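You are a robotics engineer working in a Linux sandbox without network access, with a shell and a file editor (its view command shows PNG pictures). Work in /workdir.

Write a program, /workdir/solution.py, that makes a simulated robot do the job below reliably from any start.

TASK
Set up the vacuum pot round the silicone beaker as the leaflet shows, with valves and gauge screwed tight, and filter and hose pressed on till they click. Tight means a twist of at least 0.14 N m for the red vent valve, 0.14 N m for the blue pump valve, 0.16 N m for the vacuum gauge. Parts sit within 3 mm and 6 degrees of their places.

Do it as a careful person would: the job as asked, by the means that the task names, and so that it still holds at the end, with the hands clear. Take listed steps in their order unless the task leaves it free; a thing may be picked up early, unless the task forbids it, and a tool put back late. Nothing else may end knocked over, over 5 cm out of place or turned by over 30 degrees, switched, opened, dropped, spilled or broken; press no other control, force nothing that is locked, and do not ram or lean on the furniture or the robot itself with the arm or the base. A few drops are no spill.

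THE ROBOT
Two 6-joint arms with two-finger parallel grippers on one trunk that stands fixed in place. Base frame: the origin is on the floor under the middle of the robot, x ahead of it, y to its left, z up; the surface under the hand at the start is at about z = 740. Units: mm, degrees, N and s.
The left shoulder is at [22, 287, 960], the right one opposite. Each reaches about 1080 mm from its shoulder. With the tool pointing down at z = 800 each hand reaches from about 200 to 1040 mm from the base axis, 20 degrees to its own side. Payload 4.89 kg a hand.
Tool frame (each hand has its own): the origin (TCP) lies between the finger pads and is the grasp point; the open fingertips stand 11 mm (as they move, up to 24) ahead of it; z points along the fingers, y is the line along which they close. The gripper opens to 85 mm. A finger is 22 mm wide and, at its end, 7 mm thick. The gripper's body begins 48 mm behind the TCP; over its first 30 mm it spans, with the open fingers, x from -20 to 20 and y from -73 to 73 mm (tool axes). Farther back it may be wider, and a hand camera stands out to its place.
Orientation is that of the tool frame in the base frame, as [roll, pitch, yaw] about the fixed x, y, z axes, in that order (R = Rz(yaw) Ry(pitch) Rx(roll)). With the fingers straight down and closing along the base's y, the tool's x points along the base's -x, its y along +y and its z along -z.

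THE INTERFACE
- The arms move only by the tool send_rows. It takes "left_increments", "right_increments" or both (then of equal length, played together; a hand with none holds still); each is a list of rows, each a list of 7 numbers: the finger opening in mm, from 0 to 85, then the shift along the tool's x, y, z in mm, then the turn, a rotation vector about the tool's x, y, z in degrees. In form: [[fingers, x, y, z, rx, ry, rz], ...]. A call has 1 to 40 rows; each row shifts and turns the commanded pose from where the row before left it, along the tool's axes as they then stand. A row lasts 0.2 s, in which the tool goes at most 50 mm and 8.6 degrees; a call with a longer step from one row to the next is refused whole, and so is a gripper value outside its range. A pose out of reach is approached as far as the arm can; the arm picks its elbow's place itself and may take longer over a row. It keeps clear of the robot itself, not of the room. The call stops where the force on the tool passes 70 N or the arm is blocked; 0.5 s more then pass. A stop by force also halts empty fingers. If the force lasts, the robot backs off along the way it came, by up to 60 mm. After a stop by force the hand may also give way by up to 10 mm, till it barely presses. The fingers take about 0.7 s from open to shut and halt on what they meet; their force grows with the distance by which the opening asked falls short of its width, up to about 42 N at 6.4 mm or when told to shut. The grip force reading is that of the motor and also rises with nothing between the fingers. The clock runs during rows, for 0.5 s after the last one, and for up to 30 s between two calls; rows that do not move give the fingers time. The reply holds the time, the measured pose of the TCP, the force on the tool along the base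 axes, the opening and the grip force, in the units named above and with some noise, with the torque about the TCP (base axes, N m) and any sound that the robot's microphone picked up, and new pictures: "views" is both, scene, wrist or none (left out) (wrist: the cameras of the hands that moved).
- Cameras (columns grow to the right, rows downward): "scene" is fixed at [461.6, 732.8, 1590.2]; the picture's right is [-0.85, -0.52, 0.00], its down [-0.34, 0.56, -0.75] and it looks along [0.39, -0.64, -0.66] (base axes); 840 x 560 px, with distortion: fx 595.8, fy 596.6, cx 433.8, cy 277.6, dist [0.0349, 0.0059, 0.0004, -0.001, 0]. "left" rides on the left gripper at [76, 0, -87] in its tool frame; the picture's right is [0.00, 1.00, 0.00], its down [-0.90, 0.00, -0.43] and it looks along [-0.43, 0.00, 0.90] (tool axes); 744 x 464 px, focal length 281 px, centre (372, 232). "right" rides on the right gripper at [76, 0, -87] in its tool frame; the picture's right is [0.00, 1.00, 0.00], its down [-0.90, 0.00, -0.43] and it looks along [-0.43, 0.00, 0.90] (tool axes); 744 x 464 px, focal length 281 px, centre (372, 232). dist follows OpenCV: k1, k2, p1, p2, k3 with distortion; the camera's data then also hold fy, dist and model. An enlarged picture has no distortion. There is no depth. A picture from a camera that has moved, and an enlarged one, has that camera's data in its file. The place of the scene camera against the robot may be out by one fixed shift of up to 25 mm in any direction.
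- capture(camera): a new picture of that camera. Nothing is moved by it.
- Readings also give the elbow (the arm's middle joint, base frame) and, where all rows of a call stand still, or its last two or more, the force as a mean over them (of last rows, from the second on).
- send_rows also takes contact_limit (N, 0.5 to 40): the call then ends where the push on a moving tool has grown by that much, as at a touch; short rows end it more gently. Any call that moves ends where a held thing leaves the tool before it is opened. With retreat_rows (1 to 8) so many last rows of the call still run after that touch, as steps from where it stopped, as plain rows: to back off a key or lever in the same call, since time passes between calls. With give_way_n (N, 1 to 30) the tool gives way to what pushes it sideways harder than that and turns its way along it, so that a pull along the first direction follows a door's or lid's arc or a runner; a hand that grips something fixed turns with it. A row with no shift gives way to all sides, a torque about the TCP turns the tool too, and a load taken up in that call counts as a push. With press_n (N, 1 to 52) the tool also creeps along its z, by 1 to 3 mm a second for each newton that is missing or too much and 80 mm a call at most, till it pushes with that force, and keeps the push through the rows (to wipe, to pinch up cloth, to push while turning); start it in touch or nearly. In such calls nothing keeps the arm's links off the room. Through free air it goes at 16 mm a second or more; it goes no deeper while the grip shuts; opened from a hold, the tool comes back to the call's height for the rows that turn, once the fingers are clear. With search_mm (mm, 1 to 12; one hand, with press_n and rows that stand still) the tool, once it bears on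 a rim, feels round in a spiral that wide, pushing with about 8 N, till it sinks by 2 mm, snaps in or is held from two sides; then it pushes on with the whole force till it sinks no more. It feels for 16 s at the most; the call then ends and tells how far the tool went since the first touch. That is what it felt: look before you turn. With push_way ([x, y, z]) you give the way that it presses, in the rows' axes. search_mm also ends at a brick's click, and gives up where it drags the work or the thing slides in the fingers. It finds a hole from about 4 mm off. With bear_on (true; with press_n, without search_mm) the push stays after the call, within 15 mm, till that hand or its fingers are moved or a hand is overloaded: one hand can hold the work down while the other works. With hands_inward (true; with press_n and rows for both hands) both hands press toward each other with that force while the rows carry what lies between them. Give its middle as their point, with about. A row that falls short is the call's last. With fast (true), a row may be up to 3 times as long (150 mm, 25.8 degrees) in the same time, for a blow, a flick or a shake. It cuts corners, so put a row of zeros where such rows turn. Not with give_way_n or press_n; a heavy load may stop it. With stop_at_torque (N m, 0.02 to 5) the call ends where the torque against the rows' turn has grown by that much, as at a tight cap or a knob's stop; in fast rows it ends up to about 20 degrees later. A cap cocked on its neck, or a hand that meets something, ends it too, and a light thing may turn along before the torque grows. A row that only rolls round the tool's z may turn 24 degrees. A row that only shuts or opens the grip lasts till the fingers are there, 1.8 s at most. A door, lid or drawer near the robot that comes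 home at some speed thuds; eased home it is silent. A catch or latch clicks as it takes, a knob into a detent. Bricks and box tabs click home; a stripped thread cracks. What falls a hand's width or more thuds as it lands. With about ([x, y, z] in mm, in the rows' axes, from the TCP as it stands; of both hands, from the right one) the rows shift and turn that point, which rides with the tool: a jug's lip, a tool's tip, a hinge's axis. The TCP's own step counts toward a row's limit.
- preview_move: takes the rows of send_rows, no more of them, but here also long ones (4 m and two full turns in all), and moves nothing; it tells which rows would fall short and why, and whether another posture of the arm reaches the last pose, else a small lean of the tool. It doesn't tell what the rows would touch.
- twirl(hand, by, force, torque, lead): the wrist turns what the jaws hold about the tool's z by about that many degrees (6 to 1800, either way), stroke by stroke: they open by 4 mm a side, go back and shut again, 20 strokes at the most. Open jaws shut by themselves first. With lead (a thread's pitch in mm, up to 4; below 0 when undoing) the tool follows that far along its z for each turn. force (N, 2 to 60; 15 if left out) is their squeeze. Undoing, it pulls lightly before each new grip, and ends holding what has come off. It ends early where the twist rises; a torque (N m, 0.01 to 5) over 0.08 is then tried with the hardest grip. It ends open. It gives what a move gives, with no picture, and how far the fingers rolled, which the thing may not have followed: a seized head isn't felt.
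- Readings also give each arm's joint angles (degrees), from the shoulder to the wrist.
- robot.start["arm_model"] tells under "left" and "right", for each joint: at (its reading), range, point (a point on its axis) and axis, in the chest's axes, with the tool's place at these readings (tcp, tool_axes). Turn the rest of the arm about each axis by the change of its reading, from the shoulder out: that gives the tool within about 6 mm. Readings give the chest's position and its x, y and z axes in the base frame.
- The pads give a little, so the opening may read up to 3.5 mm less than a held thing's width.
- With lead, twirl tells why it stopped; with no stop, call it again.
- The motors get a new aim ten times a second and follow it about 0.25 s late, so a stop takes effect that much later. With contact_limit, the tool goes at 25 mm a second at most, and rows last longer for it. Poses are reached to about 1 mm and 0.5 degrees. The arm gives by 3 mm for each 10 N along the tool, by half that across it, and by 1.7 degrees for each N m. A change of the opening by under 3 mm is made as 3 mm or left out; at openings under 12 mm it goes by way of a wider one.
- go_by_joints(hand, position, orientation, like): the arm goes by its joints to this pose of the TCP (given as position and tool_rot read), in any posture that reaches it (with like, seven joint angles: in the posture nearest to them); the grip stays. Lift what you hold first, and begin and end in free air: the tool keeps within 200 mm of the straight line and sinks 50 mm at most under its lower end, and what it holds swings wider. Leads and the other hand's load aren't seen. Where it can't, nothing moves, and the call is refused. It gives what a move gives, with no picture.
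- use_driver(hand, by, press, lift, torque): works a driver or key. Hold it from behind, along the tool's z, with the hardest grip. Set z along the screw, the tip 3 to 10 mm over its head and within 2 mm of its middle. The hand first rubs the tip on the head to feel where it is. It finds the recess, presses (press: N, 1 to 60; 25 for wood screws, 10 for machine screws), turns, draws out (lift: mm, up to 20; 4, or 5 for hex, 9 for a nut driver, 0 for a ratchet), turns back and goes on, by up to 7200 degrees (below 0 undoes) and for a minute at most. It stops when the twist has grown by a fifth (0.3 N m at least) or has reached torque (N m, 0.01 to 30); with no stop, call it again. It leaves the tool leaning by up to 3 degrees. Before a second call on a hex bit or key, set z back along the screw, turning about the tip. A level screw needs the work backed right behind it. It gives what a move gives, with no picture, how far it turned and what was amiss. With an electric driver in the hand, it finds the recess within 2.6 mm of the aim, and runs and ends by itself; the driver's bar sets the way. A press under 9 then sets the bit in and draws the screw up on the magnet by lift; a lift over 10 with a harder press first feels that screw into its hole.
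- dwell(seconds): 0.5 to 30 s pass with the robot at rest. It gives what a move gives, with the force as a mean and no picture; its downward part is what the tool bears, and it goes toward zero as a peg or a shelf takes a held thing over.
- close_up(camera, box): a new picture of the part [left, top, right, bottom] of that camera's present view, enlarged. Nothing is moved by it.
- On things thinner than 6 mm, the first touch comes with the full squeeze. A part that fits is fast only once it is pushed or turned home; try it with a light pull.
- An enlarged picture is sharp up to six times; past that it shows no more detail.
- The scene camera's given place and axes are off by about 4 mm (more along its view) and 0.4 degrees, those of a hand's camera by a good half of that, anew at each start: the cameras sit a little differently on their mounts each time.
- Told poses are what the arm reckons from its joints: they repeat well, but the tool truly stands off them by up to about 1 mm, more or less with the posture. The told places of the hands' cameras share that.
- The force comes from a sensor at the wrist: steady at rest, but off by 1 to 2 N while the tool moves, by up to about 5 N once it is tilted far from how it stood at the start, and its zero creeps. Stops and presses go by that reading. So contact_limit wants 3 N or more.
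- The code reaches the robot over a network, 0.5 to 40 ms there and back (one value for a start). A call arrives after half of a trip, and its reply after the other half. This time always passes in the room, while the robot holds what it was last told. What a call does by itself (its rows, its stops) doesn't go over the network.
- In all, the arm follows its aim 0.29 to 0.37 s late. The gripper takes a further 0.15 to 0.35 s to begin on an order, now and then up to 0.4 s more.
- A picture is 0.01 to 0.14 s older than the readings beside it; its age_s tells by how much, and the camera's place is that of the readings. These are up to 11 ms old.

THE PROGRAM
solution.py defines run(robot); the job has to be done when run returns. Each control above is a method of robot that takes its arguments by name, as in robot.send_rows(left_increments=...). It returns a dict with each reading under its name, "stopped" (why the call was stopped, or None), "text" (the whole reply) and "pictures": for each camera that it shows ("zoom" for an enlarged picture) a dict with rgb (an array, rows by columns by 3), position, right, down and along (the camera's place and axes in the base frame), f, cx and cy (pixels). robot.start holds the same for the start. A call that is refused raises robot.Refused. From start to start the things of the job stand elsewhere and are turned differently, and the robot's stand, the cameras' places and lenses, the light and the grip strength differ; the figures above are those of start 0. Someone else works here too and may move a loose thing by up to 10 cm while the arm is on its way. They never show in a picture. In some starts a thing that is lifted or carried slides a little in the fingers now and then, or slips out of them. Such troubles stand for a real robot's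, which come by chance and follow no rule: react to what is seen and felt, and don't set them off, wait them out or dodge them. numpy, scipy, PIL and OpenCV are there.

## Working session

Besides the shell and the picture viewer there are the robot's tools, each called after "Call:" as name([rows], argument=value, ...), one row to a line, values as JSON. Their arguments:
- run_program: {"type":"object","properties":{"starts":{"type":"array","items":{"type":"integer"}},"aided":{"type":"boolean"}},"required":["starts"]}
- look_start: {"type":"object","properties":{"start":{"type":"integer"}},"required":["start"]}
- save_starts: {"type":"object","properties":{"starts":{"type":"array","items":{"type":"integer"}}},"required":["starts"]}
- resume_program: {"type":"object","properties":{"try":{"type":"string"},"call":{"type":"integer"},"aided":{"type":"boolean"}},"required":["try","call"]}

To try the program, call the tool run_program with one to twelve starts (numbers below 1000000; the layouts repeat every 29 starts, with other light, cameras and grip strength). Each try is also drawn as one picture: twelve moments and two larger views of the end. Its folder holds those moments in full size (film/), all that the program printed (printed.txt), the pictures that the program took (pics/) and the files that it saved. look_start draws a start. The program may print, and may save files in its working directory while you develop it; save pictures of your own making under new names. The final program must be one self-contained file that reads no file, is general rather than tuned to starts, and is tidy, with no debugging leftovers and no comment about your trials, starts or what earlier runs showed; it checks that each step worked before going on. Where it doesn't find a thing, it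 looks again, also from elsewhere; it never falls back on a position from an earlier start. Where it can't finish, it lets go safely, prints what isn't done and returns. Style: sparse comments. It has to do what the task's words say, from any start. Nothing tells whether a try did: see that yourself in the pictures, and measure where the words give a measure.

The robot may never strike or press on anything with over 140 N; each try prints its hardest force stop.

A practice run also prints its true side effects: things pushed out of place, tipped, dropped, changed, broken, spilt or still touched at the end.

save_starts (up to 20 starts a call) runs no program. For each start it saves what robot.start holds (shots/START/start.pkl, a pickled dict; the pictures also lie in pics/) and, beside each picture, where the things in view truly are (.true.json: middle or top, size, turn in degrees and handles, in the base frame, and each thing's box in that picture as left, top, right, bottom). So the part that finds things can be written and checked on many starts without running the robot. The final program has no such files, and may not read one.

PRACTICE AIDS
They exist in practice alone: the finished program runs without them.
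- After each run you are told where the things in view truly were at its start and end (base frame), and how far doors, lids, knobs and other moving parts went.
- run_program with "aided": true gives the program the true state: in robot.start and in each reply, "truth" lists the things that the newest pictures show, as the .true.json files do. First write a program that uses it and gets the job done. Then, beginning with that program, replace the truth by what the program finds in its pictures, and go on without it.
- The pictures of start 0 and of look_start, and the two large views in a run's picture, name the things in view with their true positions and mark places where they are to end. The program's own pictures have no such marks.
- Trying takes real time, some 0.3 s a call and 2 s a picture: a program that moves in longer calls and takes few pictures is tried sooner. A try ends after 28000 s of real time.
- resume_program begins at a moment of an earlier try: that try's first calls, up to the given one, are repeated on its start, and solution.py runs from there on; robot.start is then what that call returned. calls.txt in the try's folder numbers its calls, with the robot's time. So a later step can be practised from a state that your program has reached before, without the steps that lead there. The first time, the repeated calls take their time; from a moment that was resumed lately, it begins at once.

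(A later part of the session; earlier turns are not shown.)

View /workdir/v/a.png

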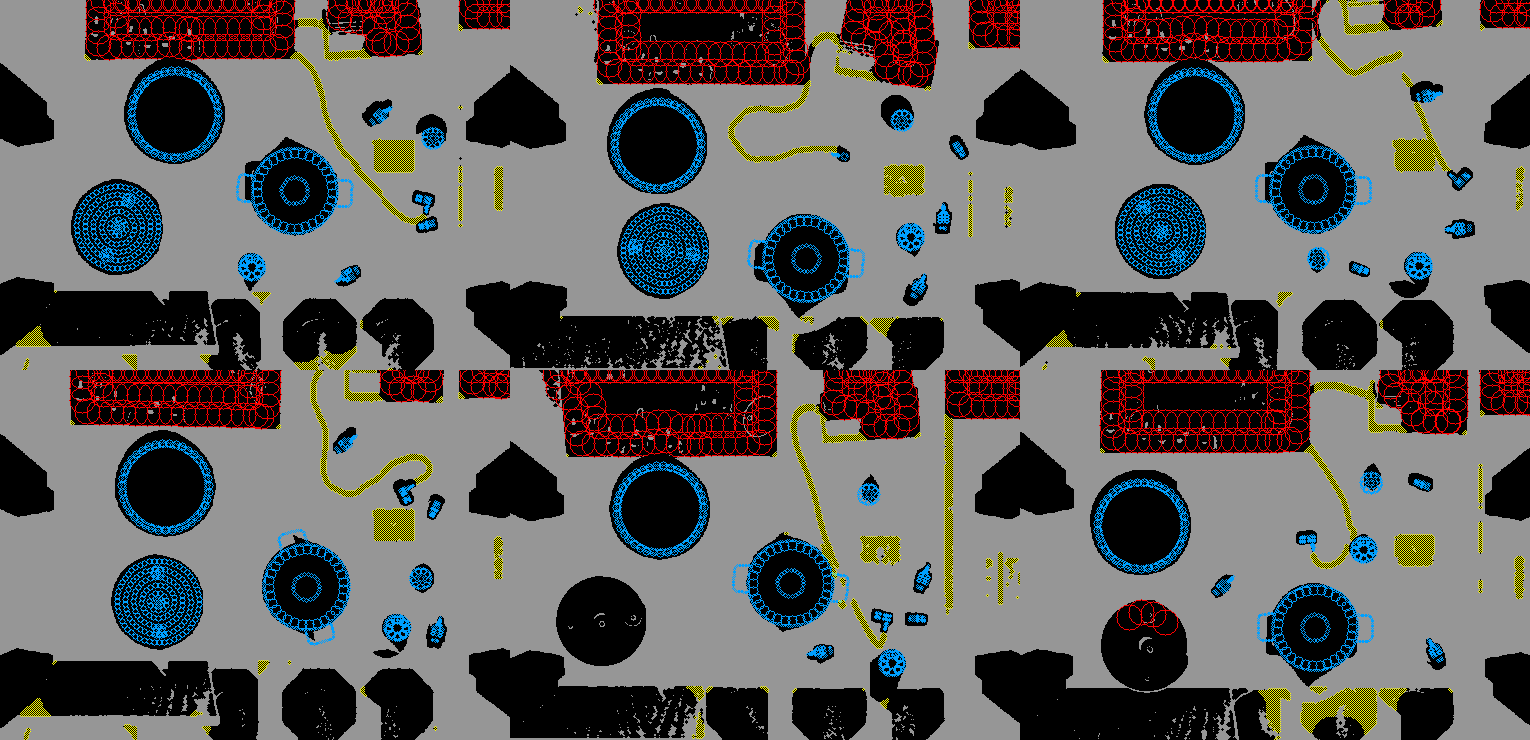

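```bash
cd /workdir && ls -la src dev && cat src/a_geometry.py src/b_shapes.py
```

```text
dev:
total 156
drwxr-xr-x 2 agent agent 4096 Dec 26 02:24 .
drwxr-xr-x 9 agent agent 4096 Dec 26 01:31 ..
-rw-r--r-- 1 agent agent 2968 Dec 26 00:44 base0.py
-rw-r--r-- 1 agent agent  815 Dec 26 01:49 data.py
-rw-r--r-- 1 agent agent 1306 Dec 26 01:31 dbg.py
-rw-r--r-- 1 agent agent  949 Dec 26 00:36 e1.py
-rw-r--r-- 1 agent agent  977 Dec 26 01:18 e10.py
-rw-r--r-- 1 agent agent  724 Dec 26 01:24 e11.py
-rw-r--r-- 1 agent agent  841 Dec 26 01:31 e12.py
-rw-r--r-- 1 agent agent  819 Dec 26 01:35 e13.py
-rw-r--r-- 1 agent agent  321 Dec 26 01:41 e14.py
-rw-r--r-- 1 agent agent 1239 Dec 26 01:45 e15.py
-rw-r--r-- 1 agent agent 2411 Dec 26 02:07 e16.py
-rw-r--r-- 1 agent agent 2648 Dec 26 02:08 e16b.py
-rw-r--r-- 1 agent agent 1456 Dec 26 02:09 e17.py
-rw-r--r-- 1 agent agent 1168 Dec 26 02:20 e18.py
-rw-r--r-- 1 agent agent 1146 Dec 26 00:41 e2.py
-rw-r--r-- 1 agent agent 1122 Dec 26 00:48 e3.py
-rw-r--r-- 1 agent agent 1099 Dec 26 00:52 e4.py
-rw-r--r-- 1 agent agent 1584 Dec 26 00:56 e5.py
-rw-r--r-- 1 agent agent 1106 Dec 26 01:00 e6.py
-rw-r--r-- 1 agent agent 1122 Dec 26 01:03 e7.py
-rw-r--r-- 1 agent agent  590 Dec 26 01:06 e8.py
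-rw-r--r-- 1 agent agent  927 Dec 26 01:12 e9.py
-rw-r--r-- 1 agent agent  484 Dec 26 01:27 hand.py
-rw-r--r-- 1 agent agent 3739 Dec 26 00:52 kin0.py
-rw-r--r-- 1 agent agent 3463 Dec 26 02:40 lib.py
-rw-r--r-- 1 agent agent  557 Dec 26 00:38 mont.py
-rw-r--r-- 1 agent agent 1198 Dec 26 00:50 ortho.py
-rw-r--r-- 1 agent agent  299 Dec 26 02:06 t_cal.py
-rw-r--r-- 1 agent agent  605 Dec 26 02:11 t_cal2.py
-rw-r--r-- 1 agent agent  978 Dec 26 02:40 t_det.py
-rw-r--r-- 1 agent agent 4285 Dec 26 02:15 t_dims.py
-rw-r--r-- 1 agent agent  647 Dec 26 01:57 t_fing.py
-rw-r--r-- 1 agent agent 1086 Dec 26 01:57 t_fing2.py
-rw-r--r-- 1 agent agent  852 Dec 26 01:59 t_fing3.py
-rw-r--r-- 1 agent agent 1153 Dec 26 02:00 t_fit.py
-rw-r--r-- 1 agent agent 1013 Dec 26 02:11 t_pv.py

src:
total 60
drwxr-xr-x 2 agent agent  4096 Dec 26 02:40 .
drwxr-xr-x 9 agent agent  4096 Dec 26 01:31 ..
-rw-r--r-- 1 agent agent  4219 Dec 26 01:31 a_geometry.py
-rw-r--r-- 1 agent agent  3948 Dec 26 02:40 b_shapes.py
-rw-r--r-- 1 agent agent  9563 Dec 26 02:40 c_arm.py
-rw-r--r-- 1 agent agent 12900 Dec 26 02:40 d_vision.py
-rw-r--r-- 1 agent agent  7116 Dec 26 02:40 e_search.py
-rw-r--r-- 1 agent agent  2385 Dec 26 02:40 f_scene.py
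"""Sets up the vacuum pot: beaker, gasket, lid, valves, gauge, filter and hose.

Units are mm, degrees, N and N m. Poses are 4 x 4 matrices in the base frame. A part's own
frame has its origin in the middle of its foot and its z along its axis.
"""
from dataclasses import dataclass, replace
from itertools import product

import cv2
import numpy as np
from scipy.spatial.transform import Rotation

X, Y, Z = np.eye(3)
NO_SPHERES = np.zeros((0, 4))


class Trouble(Exception):
    """A step did not work."""


# ---------------------------------------------------------------- geometry

def unit(v):
    return v / np.linalg.norm(v, axis=-1, keepdims=True)


def length(v):
    return float(np.linalg.norm(v))


def heading(angle):
    a = np.radians(angle)
    return np.stack([np.cos(a), np.sin(a), 0 * a], -1)


def azimuth(v):
    return np.degrees(np.arctan2(v[..., 1], v[..., 0]))


def wrap(angle):
    return (angle + 180) % 360 - 180


def angle_between(a, b):
    return np.degrees(np.arccos(np.clip(unit(a) @ unit(b), -1, 1)))


def turn(vector):
    return Rotation.from_rotvec(vector, degrees=True).as_matrix()


def turn_vector(R):
    return Rotation.from_matrix(R).as_rotvec(degrees=True)


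def pose(R, point):
    T = np.zeros(np.broadcast_shapes(np.shape(R)[:-2], np.shape(point)[:-1]) + (4, 4))
    T[..., :3, :3], T[..., :3, 3], T[..., 3, 3] = R, point, 1
    return T


def upright(point, yaw=0.0):
    return pose(turn(np.multiply.outer(yaw, Z)), point)


def lying(point, towards):
    axis = heading(towards)
    return pose(np.c_[Z, np.cross(axis, Z), axis], point)


def shifted(T, by):
    return pose(T[..., :3, :3], T[..., :3, 3] + by)


def backed(T, distance):
    return shifted(T, -distance * T[..., :3, 2])


def about(point, vector):
    R = turn(vector)
    return pose(R, point - R @ point)


def apply(T, points):
    return points @ T[:3, :3].T + T[:3, 3]


def leaning(towards, lean, camera_high=True):
    """Tool orientation with the wrist leaning towards an azimuth."""
    out, sin, cos = heading(towards), np.sin(np.radians(lean)), np.cos(np.radians(lean))
    z = -out * sin - Z * cos
    x = (Z * sin - out * cos) * (1 if camera_high else -1)
    return np.c_[x, np.cross(z, x), z]


def between(A, B, step, swing, laps=0):
    """Poses from A to B; the turn about the vertical is made as such, so level things stay level."""
    qz, qw = Rotation.from_matrix(B[:3, :3] @ A[:3, :3].T).as_quat()[2:]
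    yaw = wrap(2 * np.degrees(np.arctan2(qz, qw))) + 360 * laps
    rest = turn_vector(A[:3, :3].T @ turn(-yaw * Z) @ B[:3, :3])
    way = B[:3, 3] - A[:3, 3]
    rate = np.hypot(yaw, length(rest)) + abs(rest @ A[2, :3])
    count = int(np.ceil(max(1, length(way) / step, rate / swing)))
    t = np.arange(1, count + 1)[:, None] / count
    return pose(turn(t * yaw * Z) @ A[:3, :3] @ turn(t * rest), A[:3, 3] + t * way)


# ---------------------------------------------------------------- the hand's shape

def fingertip(opening):
    """How far the fingertips stand ahead of the TCP."""
    return np.sqrt(57.15 ** 2 - (opening / 2 - 6) ** 2) - 32.83


def hand_boxes(opening):
    """Low and high corners in the tool frame, for the half of the hand with y > 0."""
    gap, tip = opening / 2, fingertip(opening)
    return np.array([
        [[-11, gap, tip - 38], [11, gap + 7, tip]],
        [[-11, gap, tip - 45], [11, gap + 14, tip - 7]],
        [[-15, gap, tip - 60], [15, gap + 31, tip - 44]],
        [[-19, 0, -58], [19, min(gap + 42, 78), min(tip - 58, -44)]],
        [[-21, 0, -100], [21, 75, -55]],
        [[-38, 0, -150], [38, 42, -100]],
        [[66, 0, -122], [100, 15, -89]],
        [[38, 0, -134], [75, 8, -108]],
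        [[-58, 0, -128], [-32, 15, -88]]])


def corners(boxes):
    return np.stack([boxes[..., choice, [0, 1, 2]] for choice in product((0, 1), repeat=3)], -2)


def box_distance(points, low, high):
    out = np.maximum(low - points, points - high)
    return np.linalg.norm(np.maximum(out, 0), axis=-1) + np.minimum(out.max(-1), 0)


def segment_distance(points, a, b):
    d, v = (b - a)[:, None], points - a[:, None]
    t = np.clip((v * d).sum(-1) / (d * d).sum(-1), 0, 1)
    return np.linalg.norm(v - t[..., None] * d, axis=-1)


# ---------------------------------------------------------------- the parts' shapes

@dataclass
class Solid:
    """A cone's frustum from a to b, perhaps with a bore; paint names its colour, if it has a plain one."""
    a: np.ndarray
    b: np.ndarray
    ra: float
    rb: float
    paint: str = ""
    bore: float = 0.0
    rim: bool = True
    opaque: bool = True

    def circle(self, end, radius, count):
        axis = unit(self.b - self.a)
        first = unit(np.cross(axis, Y if abs(axis[1]) < 0.9 else X))
        return end + radius * heading(np.arange(count) * 360 / count)[:, :2] @ [first, np.cross(axis, first)]

    def hull_points(self):
        return np.vstack([self.circle(self.a, self.ra, 64), self.circle(self.b, self.rb, 64)])

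    def spheres(self):
        outer, span = max(self.ra, self.rb), length(self.b - self.a)
        size = min(outer, max(span / 2, 3), 0.25 * outer + 1.5, 10)
        found = []
        for t in np.linspace(min(size / span, 0.5), max(1 - size / span, 0.5), int(np.ceil(span / (1.5 * size)))):
            radius = self.ra + t * (self.rb - self.ra) - size
            for r in np.arange(radius, self.bore - 0.01, -2.5 * size) if radius > self.bore else [max(radius, 0)]:
                found.append(self.circle(self.a + t * (self.b - self.a), r, int(4 * r / size) + 1))
        points = np.vstack(found)
        return np.c_[points, np.full(len(points), size)]


def post(low, high, radius, paint="", top=None, at=0 * Z, **more):
    return Solid(at + low * Z, at + high * Z, radius, top or radius, paint, **more)


def handle(side):
    bends = np.array([[83, -27, 72], [108, -26, 72], [114, -19, 72], [114, 19, 72], [108, 26, 72], [83, 27, 72]])
    return [Solid(a, b, 3.3, 3.3) for a, b in zip(bends * [side, 1, 1], bends[1:] * [side, 1, 1])]


def port(paint, at):
    return [post(15, 18.1, 14.9, paint, at=at), post(18.1, 25, 4.3, "brass", at=at)]


def valve(paint):
    return [post(0, 11.2, 9.9, "brass"), post(13.4, 35.2, 13.45, paint), post(35.2, 39.5, 8),
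            post(39.5, 51.6, 4.5, "brass"), post(51.6, 54, 4.5, "brass", top=2.6)]


PORTS = {"red": -60 * X, "blue": 60 * X}
SHAPES = {
    "pot": [post(3, 100.5, 85, bore=83, rim=False), post(100.5, 102, 88.5, bore=83), post(8, 17.5, 31, bore=25),
            *handle(1), *handle(-1)],
    "beaker": [post(0, 78.5, 23.5, top=27.1, bore=26.6, rim=False), post(78.5, 80, 28.5, bore=26.7)],
    "gasket": [post(0, 18, 96.5, "red", bore=91.3), post(7, 11, 91.3, bore=79.8)],
    "lid": [post(2, 15, 88.4, opaque=False), post(15, 35, 15.7), post(35, 42, 4.3, "brass"),
            *port("red", PORTS["red"]), *port("blue", PORTS["blue"])],
    "red valve": valve("red"),
    "blue valve": valve("blue"),
    "gauge": [post(0, 11, 9.9, "brass"), post(18.8, 34, 23.2), post(34, 39, 23.5, bore=21.1)],
    "filter": [post(0, 16.3, 9.25, "red"), post(16.3, 20.2, 9.5, "bronze"), post(20.2, 36, 8.65, "bronze", top=7.35)],
    "coupler": [post(0, 15.7, 9.25, "blue"), post(15.7, 35.3, 9.3),
                Solid(np.array([9.3, 0, 27.5]), np.array([20, 0, 27.5]), 4.7, 4.7),
                Solid(np.array([20, 0, 27.5]), np.array([26, 0, 27.5]), 3.7, 3.7, "blue")],
}
LYING = ("red valve", "blue valve", "filter", "coupler")
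SPHERES = {name: np.vstack([solid.spheres() for solid in solids]) for name, solids in SHAPES.items()}


def spheres_of(name, T):
    return np.c_[apply(T, SPHERES[name][:, :3]), SPHERES[name][:, 3]]


def height_of(name):
    return max(solid.b[2] for solid in SHAPES[name])


def radius_of(name):
    return max(solid.rb for solid in SHAPES[name])


def middle_of(name, T):
    return apply(T, height_of(name) / 2 * Z)


def points_round(name, T, margin):
    """The corners of a box round the part."""
    centres, radii = np.split(spheres_of(name, T), [3], 1)
    return corners(np.array([(centres - radii).min(0) - margin, (centres + radii).max(0) + margin]))


def stands(T):
    return T[2, 2] > 0.7
```

```bash
cd /workdir && cat src/c_arm.py
```

```text
# ---------------------------------------------------------------- arms

UPPER_ARM, FOREARM, WRIST_OFFSET, WRIST_LINK, HAND_LENGTH = 425.0, 392.0, 134.0, 100.0, 242.1
JOINT_LOW = np.array([-160, -80, 12, -55, 22, -171])
JOINT_HIGH = np.array([160, 105, 150, 255, 141, 171])


@dataclass
class Room:
    """What an arm has to keep clear of: the table top and spheres (x, y, z, radius)."""
    table: float
    spheres: np.ndarray


class Arm:
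    def __init__(self, robot, name):
        self.robot, self.name = robot, name
        self.side = 1 if name == "left" else -1
        self.base = np.add(robot.start["chest position"], robot.start["arm_model"][name]["point"][0])
        self.reply = robot.start
        self.aim = self.pose
        self.opening = min(85.0, self.width)
        self.load = NO_SPHERES
        self.sounds = ""

    def reading(self, what):
        return np.asarray(self.reply[f"{self.name}_{what}"], float)

    @property
    def pose(self):
        return pose(Rotation.from_euler("xyz", self.reading("tool_rot"), degrees=True).as_matrix(),
                    self.reading("position"))

    @property
    def width(self):
        return float(self.reading("gripper_width"))

    def solve(self, T):
        """Joint angles, the points elbow to flange, and whether each pose is within reach."""
        x, z = T[:, :3, 0], T[:, :3, 2]
        wrist = T[:, :3, 3] - HAND_LENGTH * z - self.base
        radius = np.maximum(np.hypot(wrist[:, 0], wrist[:, 1]), WRIST_OFFSET)
        pan = azimuth(wrist) + self.side * np.degrees(np.arcsin(WRIST_OFFSET / radius))
        out, across = heading(pan), heading(pan + 90)
        link = unit(np.cross(z, across) + 1e-9)
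        bend = wrist - WRIST_LINK * link
        far, high = (bend * out).sum(1), bend[:, 2]
        cosine = (far ** 2 + high ** 2 - UPPER_ARM ** 2 - FOREARM ** 2) / (2 * UPPER_ARM * FOREARM)
        q3 = np.arccos(np.clip(cosine, -1, 1))
        q2 = np.arctan2(far, high) - np.arctan2(FOREARM * np.sin(q3), UPPER_ARM + FOREARM * np.cos(q3))
        droop = (np.arctan2((link * out).sum(1), link[:, 2]) + np.pi / 2) % (2 * np.pi) - np.pi / 2
        q5 = np.arccos(-self.side * (z * across).sum(1))
        q6 = self.side * np.arctan2((np.cross(link, x) * z).sum(1), -(link * x).sum(1))
        q = np.c_[-self.side * pan, np.degrees(np.c_[q2, q3, q2 + q3 + np.pi / 2 - droop, q5, q6])]
        elbow = UPPER_ARM * (np.sin(q2)[:, None] * out + np.cos(q2)[:, None] * Z)
        chain = np.stack([elbow, bend + self.side * WRIST_OFFSET * across, bend, wrist, wrist + 55 * z], 1)
        reachable = (radius > 300) & (q > JOINT_LOW).all(1) & (q < JOINT_HIGH).all(1)
        camera = T[:, :3, :3] @ [85, 0, -108] + T[:, :3, 3] - self.base
        reachable &= segment_distance(camera[:, None], chain[:, 0], chain[:, 1])[:, 0] > 85
        return q, chain + self.base, reachable

    def clearance(self, T, room, opening=None, load=NO_SPHERES, tips_to_table=0.0):
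        """Least distance of arm, hand and load from the room at each pose; -inf out of reach."""
        _, chain, reachable = self.solve(T)
        result = np.full(len(T), -np.inf)
        if not reachable.any():
            return result
        T, chain = T[reachable], chain[reachable]
        centres, radii = room.spheres[:, :3], room.spheres[:, 3]
        boxes = hand_boxes(self.width if opening is None else opening)
        points = corners(boxes)
        heights = np.concatenate([points, points * [1, -1, 1]], 1) @ T[:, 2, :3].T + T[:, 2, 3] - room.table
        heights[:2] += tips_to_table
        gap = np.minimum(heights.min((0, 1)), chain[:, 1:, 2].min(1) - 65 - room.table)
        if len(load):
            gap = np.minimum(gap, (T[:, 2, :3] @ load[:, :3].T - load[:, 3]).min(1) + T[:, 2, 3] - room.table)
        for i, (tool, links) in enumerate(zip(T, chain)):
            if gap[i] < 0 or not len(radii):
                continue
            local = (centres - tool[:3, 3]) @ tool[:3, :3]
            near = np.linalg.norm(local, axis=1) - radii < 230
            tall = centres[:, 2] + radii > links[:, 2].min() - 110
            if near.any():
                mirrored = np.c_[local[near, 0], abs(local[near, 1]), local[near, 2]]
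                gap[i] = min(gap[i], (box_distance(mirrored[:, None], boxes[:, 0], boxes[:, 1]).min(1) - radii[near]).min())
                if len(load):
                    apart = np.linalg.norm(local[near, None] - load[:, :3], axis=2) - load[:, 3]
                    gap[i] = min(gap[i], (apart.min(1) - radii[near]).min())
            if tall.any():
                gap[i] = min(gap[i], (segment_distance(centres[tall], links[:-1], links[1:]) - radii[tall] - 62).min())
        result[reachable] = gap
        return result

    def strain(self, T):
        """Grows as joints near their limits; inf out of reach."""
        q, _, reachable = self.solve(T)
        margin = np.minimum(q - JOINT_LOW, JOINT_HIGH - q)
        return np.where(reachable, ((1 - margin / 20).clip(0) ** 2).sum(1), np.inf)

    def follows(self, path):
        q, _, reachable = self.solve(path)
        return reachable[1:].all() and abs(np.diff(q, axis=0)).max() < 40

    def send(self, rows, **options):
        rows = [[float(v) for v in row] for row in rows]
        self.reply = self.robot.send_rows(**{f"{self.name}_increments": rows}, **options)
        self.sounds += "".join(line for line in self.reply["text"].splitlines() if "heard" in line)
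        return not self.reply["stopped"] and "out of reach" not in self.reply["text"]

    def play(self, path, **options):
        """Runs through the poses; tells whether it got to the last one."""
        for first in range(0, len(path), 40):
            poses = np.concatenate([self.aim[None], path[first:first + 40]])
            steps = np.linalg.inv(poses[:-1]) @ poses[1:]
            rows = np.c_[np.full(len(steps), self.opening), steps[:, :3, 3], turn_vector(steps[:, :3, :3])]
            if not self.send(rows, **options):
                passed = np.concatenate([poses[:1]] + [between(A, B, 0.2, 0.2) for A, B in zip(poses, poses[1:])])
                misses = np.linalg.norm((passed - self.pose)[:, :3] * [40, 40, 40, 1], axis=(1, 2))
                self.aim = passed[misses.argmin()] if misses.min() < 4 else self.pose
                return False
            self.aim = poses[-1]
        return True

    def line(self, goal, step=20.0, **options):
        return self.play(between(self.aim, goal, step, 8.0), **options)

    def rest(self, rows=2):
        self.send([[self.opening, 0, 0, 0, 0, 0, 0]] * rows)

    def settle(self):
        """Comes to rest in free air and goes on from the measured pose."""
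        self.rest()
        self.aim = self.pose

    def grip(self, opening):
        self.opening = opening
        self.rest(1)
        return self.width

    def spheres(self):
        chain = np.vstack([self.solve(self.aim[None])[1][0], self.aim[:3, 3]])
        points = np.vstack([np.linspace(a, b, 5) for a, b in zip(chain, chain[1:])])
        return np.c_[points, np.full(len(points), 80)]

    def route(self, goal, room, opening=None, step=45.0, swing=8.2, level=False):
        """A clear path from the present aim to the goal, or None."""
        start = self.aim
        ends = self.clearance(np.array([start, goal]), room, opening, self.load)
        if ends[1] == -np.inf:
            return None
        spare = np.minimum(ends - 1.5, 20).clip(-100)

        def leg(A, B):
            for laps in (0, 1, -1):
                path = between(A, B, step, swing, laps)
                if self.follows(np.concatenate([A[None], path])):
                    fine = between(A, B, 15, 5, laps)
                    away = [np.linalg.norm(fine[:, :3, 3] - end[:3, 3], axis=1) for end in (start, goal)]
                    need = np.minimum(20, np.minimum(spare[0] + 0.15 * away[0], spare[1] + 0.15 * away[1]))
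                    return path if (self.clearance(fine, room, opening, self.load) >= need).all() else None
            return None

        def raised(T, height, inward):
            toward_base = unit((self.base - T[:3, 3]) * [1, 1, 0])
            return shifted(T, max(0, room.table + height - T[2, 3]) * Z + inward * toward_base)

        def detours():
            yield []
            for height, inward in product((120, 180, 240, 300), (0, 50, 120)):
                up, over = raised(start, height, inward), raised(goal, height, inward)
                yield [up]
                yield [over]
                yield [up, over]
            rng = np.random.default_rng(0)
            for _ in range(150):
                height = rng.uniform(170, 340)
                middle = self.base + rng.uniform(450, 720) * heading(-self.side * rng.uniform(0, 35))
                middle[2] = room.table + height + 30
                yaw = rng.uniform(-180, 180)
                R = turn(yaw * Z) @ start[:3, :3] if level else leaning(yaw, 0)
                up, over = (raised(T, height, rng.uniform(0, 150)) for T in (start, goal))
                yield [up, pose(R, middle), over]

        for stops in detours():
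            stops = [T for T in stops if not np.allclose(T, start) and not np.allclose(T, goal)]
            if stops and not self.solve(np.array(stops))[2].all():
                continue
            legs = []
            for A, B in zip([start] + stops, stops + [goal]):
                legs.append(leg(A, B))
                if legs[-1] is None:
                    break
            else:
                return np.concatenate(legs)
        return None
```

```bash
cd /workdir && cat src/d_vision.py
```

```text
# ---------------------------------------------------------------- pictures

PAD_HALF, PAD_CORNER, PAD_THICK, PAD_LENGTH = 10.45, 3.5, 7.25, 37.5


def ramp(value, low, high):
    return np.clip((value - low) / (high - low), 0, 1)


def chroma(rgb):
    log = np.log(rgb + 4)
    return log[..., [0, 2]] - log[..., [1]]


def painted(paint, rgb, tint):
    """From 0 to 1, how well colours match a paint; tint is the table's chroma in this camera."""
    u, v = np.moveaxis(chroma(rgb) - tint, -1, 0)
    if paint == "red":
        return ramp(u + 0.25 * v, 0.25, 0.5)
    if paint == "blue":
        return ramp(v - u, 0.6, 1.0)
    if paint == "brass":
        return ramp(-v, 0.25, 0.6) * ramp(u, -0.25, -0.1)
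    if paint == "bronze":
        return ramp(u - v, 0.12, 0.3) * ramp(-u, -0.5, -0.35)
    if paint == "pale":
        return ramp(v - u, 0.12, 0.3)
    return ramp(-np.hypot(u / 0.11, v / 0.2), -1.2, -0.8)


def frustum_blocks(solid, eye, points):
    """Which lines of sight from eye to points pass through the solid (all in its part's frame)."""
    span = length(solid.b - solid.a)
    axis, start, way = (solid.b - solid.a) / span, eye - solid.a, points - eye
    s0, ds = start @ axis, way @ axis + 1e-9
    ends = np.sort([(0.2 - s0) / ds, (span - 0.2 - s0) / ds], 0).clip(0, 1)
    off, drift = start - s0 * axis, way - np.outer(ds, axis)
    nearest = (-(drift @ off) / ((drift ** 2).sum(1) + 1e-9)).clip(*ends)
    t = np.array([ends[0], ends[1], nearest])
    radius = np.linalg.norm(off + t[..., None] * drift, axis=-1)
    outer = solid.ra + (solid.rb - solid.ra) * (s0 + t * ds) / span
    bore = solid.bore + outer - solid.rb if solid.bore else -1
    return (ends[1] > ends[0]) & (radius < outer - 0.4).any(0) & (radius > bore + 0.4).any(0)


class View:
    """A hand camera's picture, with the hand as it stood."""

    def __init__(self, picture, tool, opening, mount_error, tint):
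        self.rgb = np.asarray(picture["rgb"], np.float32)
        self.tool, self.opening, self.tint, self.blurred = tool, opening, tint, {}
        correction = tool @ mount_error @ np.linalg.inv(tool)
        self.eye = apply(correction, np.asarray(picture["position"], float))
        self.axes = np.array([picture["right"], picture["down"], picture["along"]]) @ correction[:3, :3].T
        self.focal, self.centre = picture["f"], np.array([picture["cx"], picture["cy"]]) - 0.5
        self.size = np.array(self.rgb.shape[1::-1])

    def depth(self, points):
        return np.maximum((points - self.eye) @ self.axes[2], 1.0)

    def project(self, points):
        return self.centre + self.focal * ((points - self.eye) @ self.axes[:2].T) / self.depth(points)[..., None]

    def colours(self, pixels, blur=0.5):
        level = round(np.log(blur) / np.log(1.4))
        if level not in self.blurred:
            self.blurred[level] = cv2.GaussianBlur(self.rgb, (0, 0), 1.4 ** level)
        u, v = np.moveaxis(np.float32(pixels).clip(-10, 1e4), -1, 0)
        return cv2.remap(self.blurred[level], u, v, cv2.INTER_LINEAR, borderMode=cv2.BORDER_REPLICATE)

    def hand_mask(self):
        mask = np.zeros(self.rgb.shape[:2], np.uint8)
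        for box, side in product(corners(hand_boxes(self.opening)[:5] + [[-1] * 3, [1] * 3]), (1, -1)):
            pixels = self.project(apply(self.tool, box * [1, side, 1])).clip(-2e4, 2e4)
            cv2.fillConvexPoly(mask, cv2.convexHull(np.int32(pixels)), 1)
        return mask

    def sees(self, points, things=(), hand=True):
        """Which points lie in the picture, hidden neither by the hand nor by the (solids, pose) things."""
        pixels = self.project(points)
        seen = (pixels > 2).all(1) & (pixels < self.size - 3).all(1)
        if hand:
            to_tool = np.linalg.inv(self.tool)
            eye = apply(to_tool, self.eye)
            way = apply(to_tool, points) - eye + 1e-9
            for (low, high), side in product(hand_boxes(self.opening)[:5], (1, -1)):
                t = np.sort([(corner * [1, side, 1] - eye) / way for corner in (low - 0.7, high + 0.7)], 0)
                seen &= t[0].max(1).clip(0) > t[1].min(1).clip(None, 1)
        for solids, T in things:
            inverse = np.linalg.inv(T)
            eye, local = apply(inverse, self.eye), apply(inverse, points)
            for solid in solids:
                if solid.opaque:
                    seen &= ~frustum_blocks(solid, eye, local)
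        return seen


def hull_edge(view, points, spacing):
    """Points along the outline of a convex body, and their outward normals in the picture."""
    pixels = view.project(points)
    order = cv2.convexHull(np.float32(pixels), returnPoints=False)[:, 0]
    order = np.r_[order, order[0]]
    sides = np.diff(pixels[order], axis=0)
    run = np.r_[0, np.cumsum(np.linalg.norm(sides, axis=1))]
    count = int(np.clip(run[-1] * view.depth(points).mean() / view.focal / spacing, 12, 160))
    at = (np.arange(count) + 0.5) * run[-1] / count
    k = np.searchsorted(run, at) - 1
    t = ((at - run[k]) / (run[k + 1] - run[k]))[:, None]
    return points[order[k]] * (1 - t) + points[order[k + 1]] * t, unit(sides[k])[:, ::-1] * [1, -1]


def outline(view, solids, T, others=()):
    """The visible edges of a part: points, outward normals and the paint within."""
    edges = []
    for solid in solids:
        spacing = 1.0 + solid.rb / 40
        edges.append((*hull_edge(view, apply(T, solid.hull_points()), spacing), solid.paint))
        if solid.bore and solid.rim:
            for radius in (solid.bore, solid.rb):
                edges.append((*hull_edge(view, apply(T, solid.circle(solid.b, radius, 128)), spacing), ""))
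    points, normals = (np.vstack([edge[k] for edge in edges]) for k in (0, 1))
    paints = np.concatenate([[edge[2]] * len(edge[0]) for edge in edges])
    seen = view.sees(points, [(solids, T), *others])
    return points[seen], normals[seen], paints[seen]


def edge_strengths(view, points, normals, paints, step):
    """How much each point looks like its edge, at 41 offsets of step mm along its normal."""
    scale = step * view.focal / view.depth(points)
    offsets = np.arange(-22, 23)[:, None] * (scale[:, None] * normals)[:, None]
    strip = view.colours(view.project(points)[:, None] + offsets, max(0.5, 0.5 * np.median(scale)))
    inner, outer = (strip[:, :-4] + strip[:, 1:-3]) / 2, (strip[:, 3:-1] + strip[:, 4:]) / 2
    contrast = np.linalg.norm(inner - outer, axis=2) / (np.linalg.norm(inner + outer, axis=2) / 2 + 30)
    strength = contrast / (contrast + 0.15)
    for paint in set(paints) - {""}:
        rows = paints == paint
        change = painted(paint, strip[rows, :-4], view.tint) - painted(paint, strip[rows, 4:], view.tint)
        strength[rows] *= 0.2 + 1.3 * change.clip(0)
    return strength


@dataclass
class Fit:
    pose: np.ndarray
    score: float = 0.0


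def best(fits):
    return max(fits, key=lambda fit: fit.score, default=Fit(np.eye(4)))


def fit_edges(views, edges_of, T, pivot, spread, frame=np.eye(3)):
    """Moves a part onto the pictures' edges; spread: its freedom along and about the frame's axes."""
    spread = np.asarray(spread, float)
    total, rng = np.zeros(6), np.random.default_rng(0)
    pixel = min(float(view.depth(pivot)) / view.focal for view in views)

    def moved():
        return shifted(about(pivot, frame @ (total * spread)[3:]) @ T, frame @ (total * spread)[:3])

    for stage in range(5):
        centre, slopes, edges = pivot + frame @ (total * spread)[:3], [], []
        for view in views:
            points, normals, paints = edges_of(view, moved())
            if len(points):
                moves = [0 * points + axis for axis in frame.T] + [np.radians(np.cross(axis, points - centre)) for axis in frame.T]
                across = [((view.project(points + 0.1 * move) - view.project(points)) * normals).sum(1) for move in moves]
                slopes.append(10 * np.transpose(across) * spread * view.depth(points)[:, None] / view.focal)
                edges.append((view, points, normals, paints))
        if sum(map(len, slopes)) < 25:
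            return Fit(T)
        slope, finest = np.vstack(slopes), max(0.1, 0.4 * pixel)
        widest = max(finest, 0.11 * abs(slope).max())
        step = (widest, np.sqrt(widest * finest), finest, finest, max(0.3, 0.6 * pixel))[stage]
        strength = np.vstack([edge_strengths(*edge, step) for edge in edges])
        if stage == 4:
            return Fit(moved(), float(strength[:, 19:22].max(1).mean()) * min(1, len(strength) / 80))
        total += search_shift(strength, slope / step, total, rng) if stage < 2 else refine_shift(strength, slope / step, total, step)


def search_shift(strength, slope, total, rng):
    rows, change = np.arange(len(slope)), np.zeros(6)
    width = np.minimum(1.0, (10 if total.any() else 20) / (abs(slope).max(0) + 1e-9))
    for _ in range(6):
        trials = change + width * rng.standard_normal((400, 6))
        at = (trials @ slope.T + 20).clip(0, 39.999)
        low = at.astype(int)
        quality = (strength[rows, low] * (1 + low - at) + strength[rows, low + 1] * (at - low)).mean(1)
        elite = trials[np.argsort(0.01 * ((trials + total) ** 2).sum(1) - quality)[:12]]
        change, width = elite[0], 0.5 * width + 0.25 * elite.std(0)
    return change


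def refine_shift(strength, slope, total, step):
    rows, change = np.arange(len(slope)), np.zeros(6)
    for window in (4.0, 3.0, 2.0, 2.0):
        pull = np.exp(-0.5 * ((np.arange(41) - 20 - (slope @ change)[:, None]) / window) ** 2)
        peak = (strength * pull)[:, 1:-1].argmax(1) + 1
        for _ in range(2):
            peak = (peak + strength[rows[:, None], peak[:, None] + [-1, 0, 1]].argmax(1) - 1).clip(1, 39)
        before, top, after = (strength[rows, peak + k] for k in (-1, 0, 1))
        found = peak - 20 + ((after - before) / (4 * top - 2 * before - 2 * after).clip(1e-6)).clip(-1, 1)
        weight = (top * step / 0.6) ** 2 / (1 + ((found - slope @ change) / window) ** 2) ** 2
        change = np.linalg.solve((slope.T * weight) @ slope + np.eye(6), (slope.T * weight) @ found - total)
    return change


def fit_solids(views, solids, T, spread, frame=np.eye(3), others=(), pivot=None):
    pivot = apply(T, np.mean([solid.b for solid in solids], 0)) if pivot is None else pivot
    return fit_edges(views, lambda view, at: outline(view, solids, at, others), T, pivot, spread, frame)


def pad_edges(view, T):
    """The outline of both finger pads."""
    gap, tip = view.opening / 2, fingertip(view.opening)
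    arc = PAD_CORNER * heading(np.linspace(0, 90, 8))[:, :2] + [PAD_HALF - PAD_CORNER, tip - PAD_CORNER]
    profile = np.vstack([arc, [[PAD_HALF, tip - PAD_LENGTH]]])
    edges = []
    for side in (1, -1):
        pad = np.array([[mirror * x, side * y, z] for x, z in profile for mirror in (1, -1) for y in (gap, gap + PAD_THICK)])
        points, normals = hull_edge(view, apply(T, pad), 0.5)
        x, _, z = apply(np.linalg.inv(T), points).T
        free = (z > tip - PAD_LENGTH + 0.1) | (x < 0.1 - PAD_HALF)
        edges.append((points[free], normals[free]))
    points, normals = (np.vstack([edge[k] for edge in edges]) for k in (0, 1))
    return points, normals, np.full(len(points), "")


class Camera:
    def __init__(self, arm):
        self.arm, self.mount_error, self.tint = arm, np.eye(4), None
        self.first = arm.robot.start["pictures"][arm.name], arm.pose

    def look(self, points=None):
        """A new picture, enlarged on these points."""
        first = View(*self.first, 0, self.mount_error, None)
        corner, size = np.zeros(2), first.size
        if points is not None:
            pixels = first.project(apply(first.tool @ np.linalg.inv(self.arm.pose), points)).clip(0, size)
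            size = size * np.clip(((np.ptp(pixels, axis=0) + 16) / size).max(), 1 / 6, 1)
            corner = ((pixels.min(0) + pixels.max(0) - size) / 2).clip(0, first.size - size)
        reply = self.arm.robot.close_up(camera=self.arm.name, box=[int(v) for v in (*corner, *(corner + size))])
        return View(reply["pictures"]["zoom"], self.arm.pose, self.arm.width, self.mount_error, self.tint)

    def calibrate(self):
        """Takes the table's tint and the camera's place on the hand; the open hand has to look down on the table."""
        self.tint = np.median(chroma(self.look().rgb[20:240, 260:500]).reshape(-1, 2), 0)
        pads = corners(hand_boxes(self.arm.width)[0] + [[-3] * 3, [3] * 3])
        view = self.look(apply(self.arm.pose, np.vstack([pads, pads * [1, -1, 1]])))
        fit = best(fit_edges([view], pad_edges, shifted(view.tool, start), view.eye + start, [5, 5, 5, 0.3, 0.3, 0.3])
                   for start in 2.5 * np.array(list(product((-1, 1), repeat=3))))
        if fit.score > 0.45:
            self.mount_error = np.linalg.inv(fit.pose) @ view.tool @ self.mount_error
        return fit.score > 0.45
```

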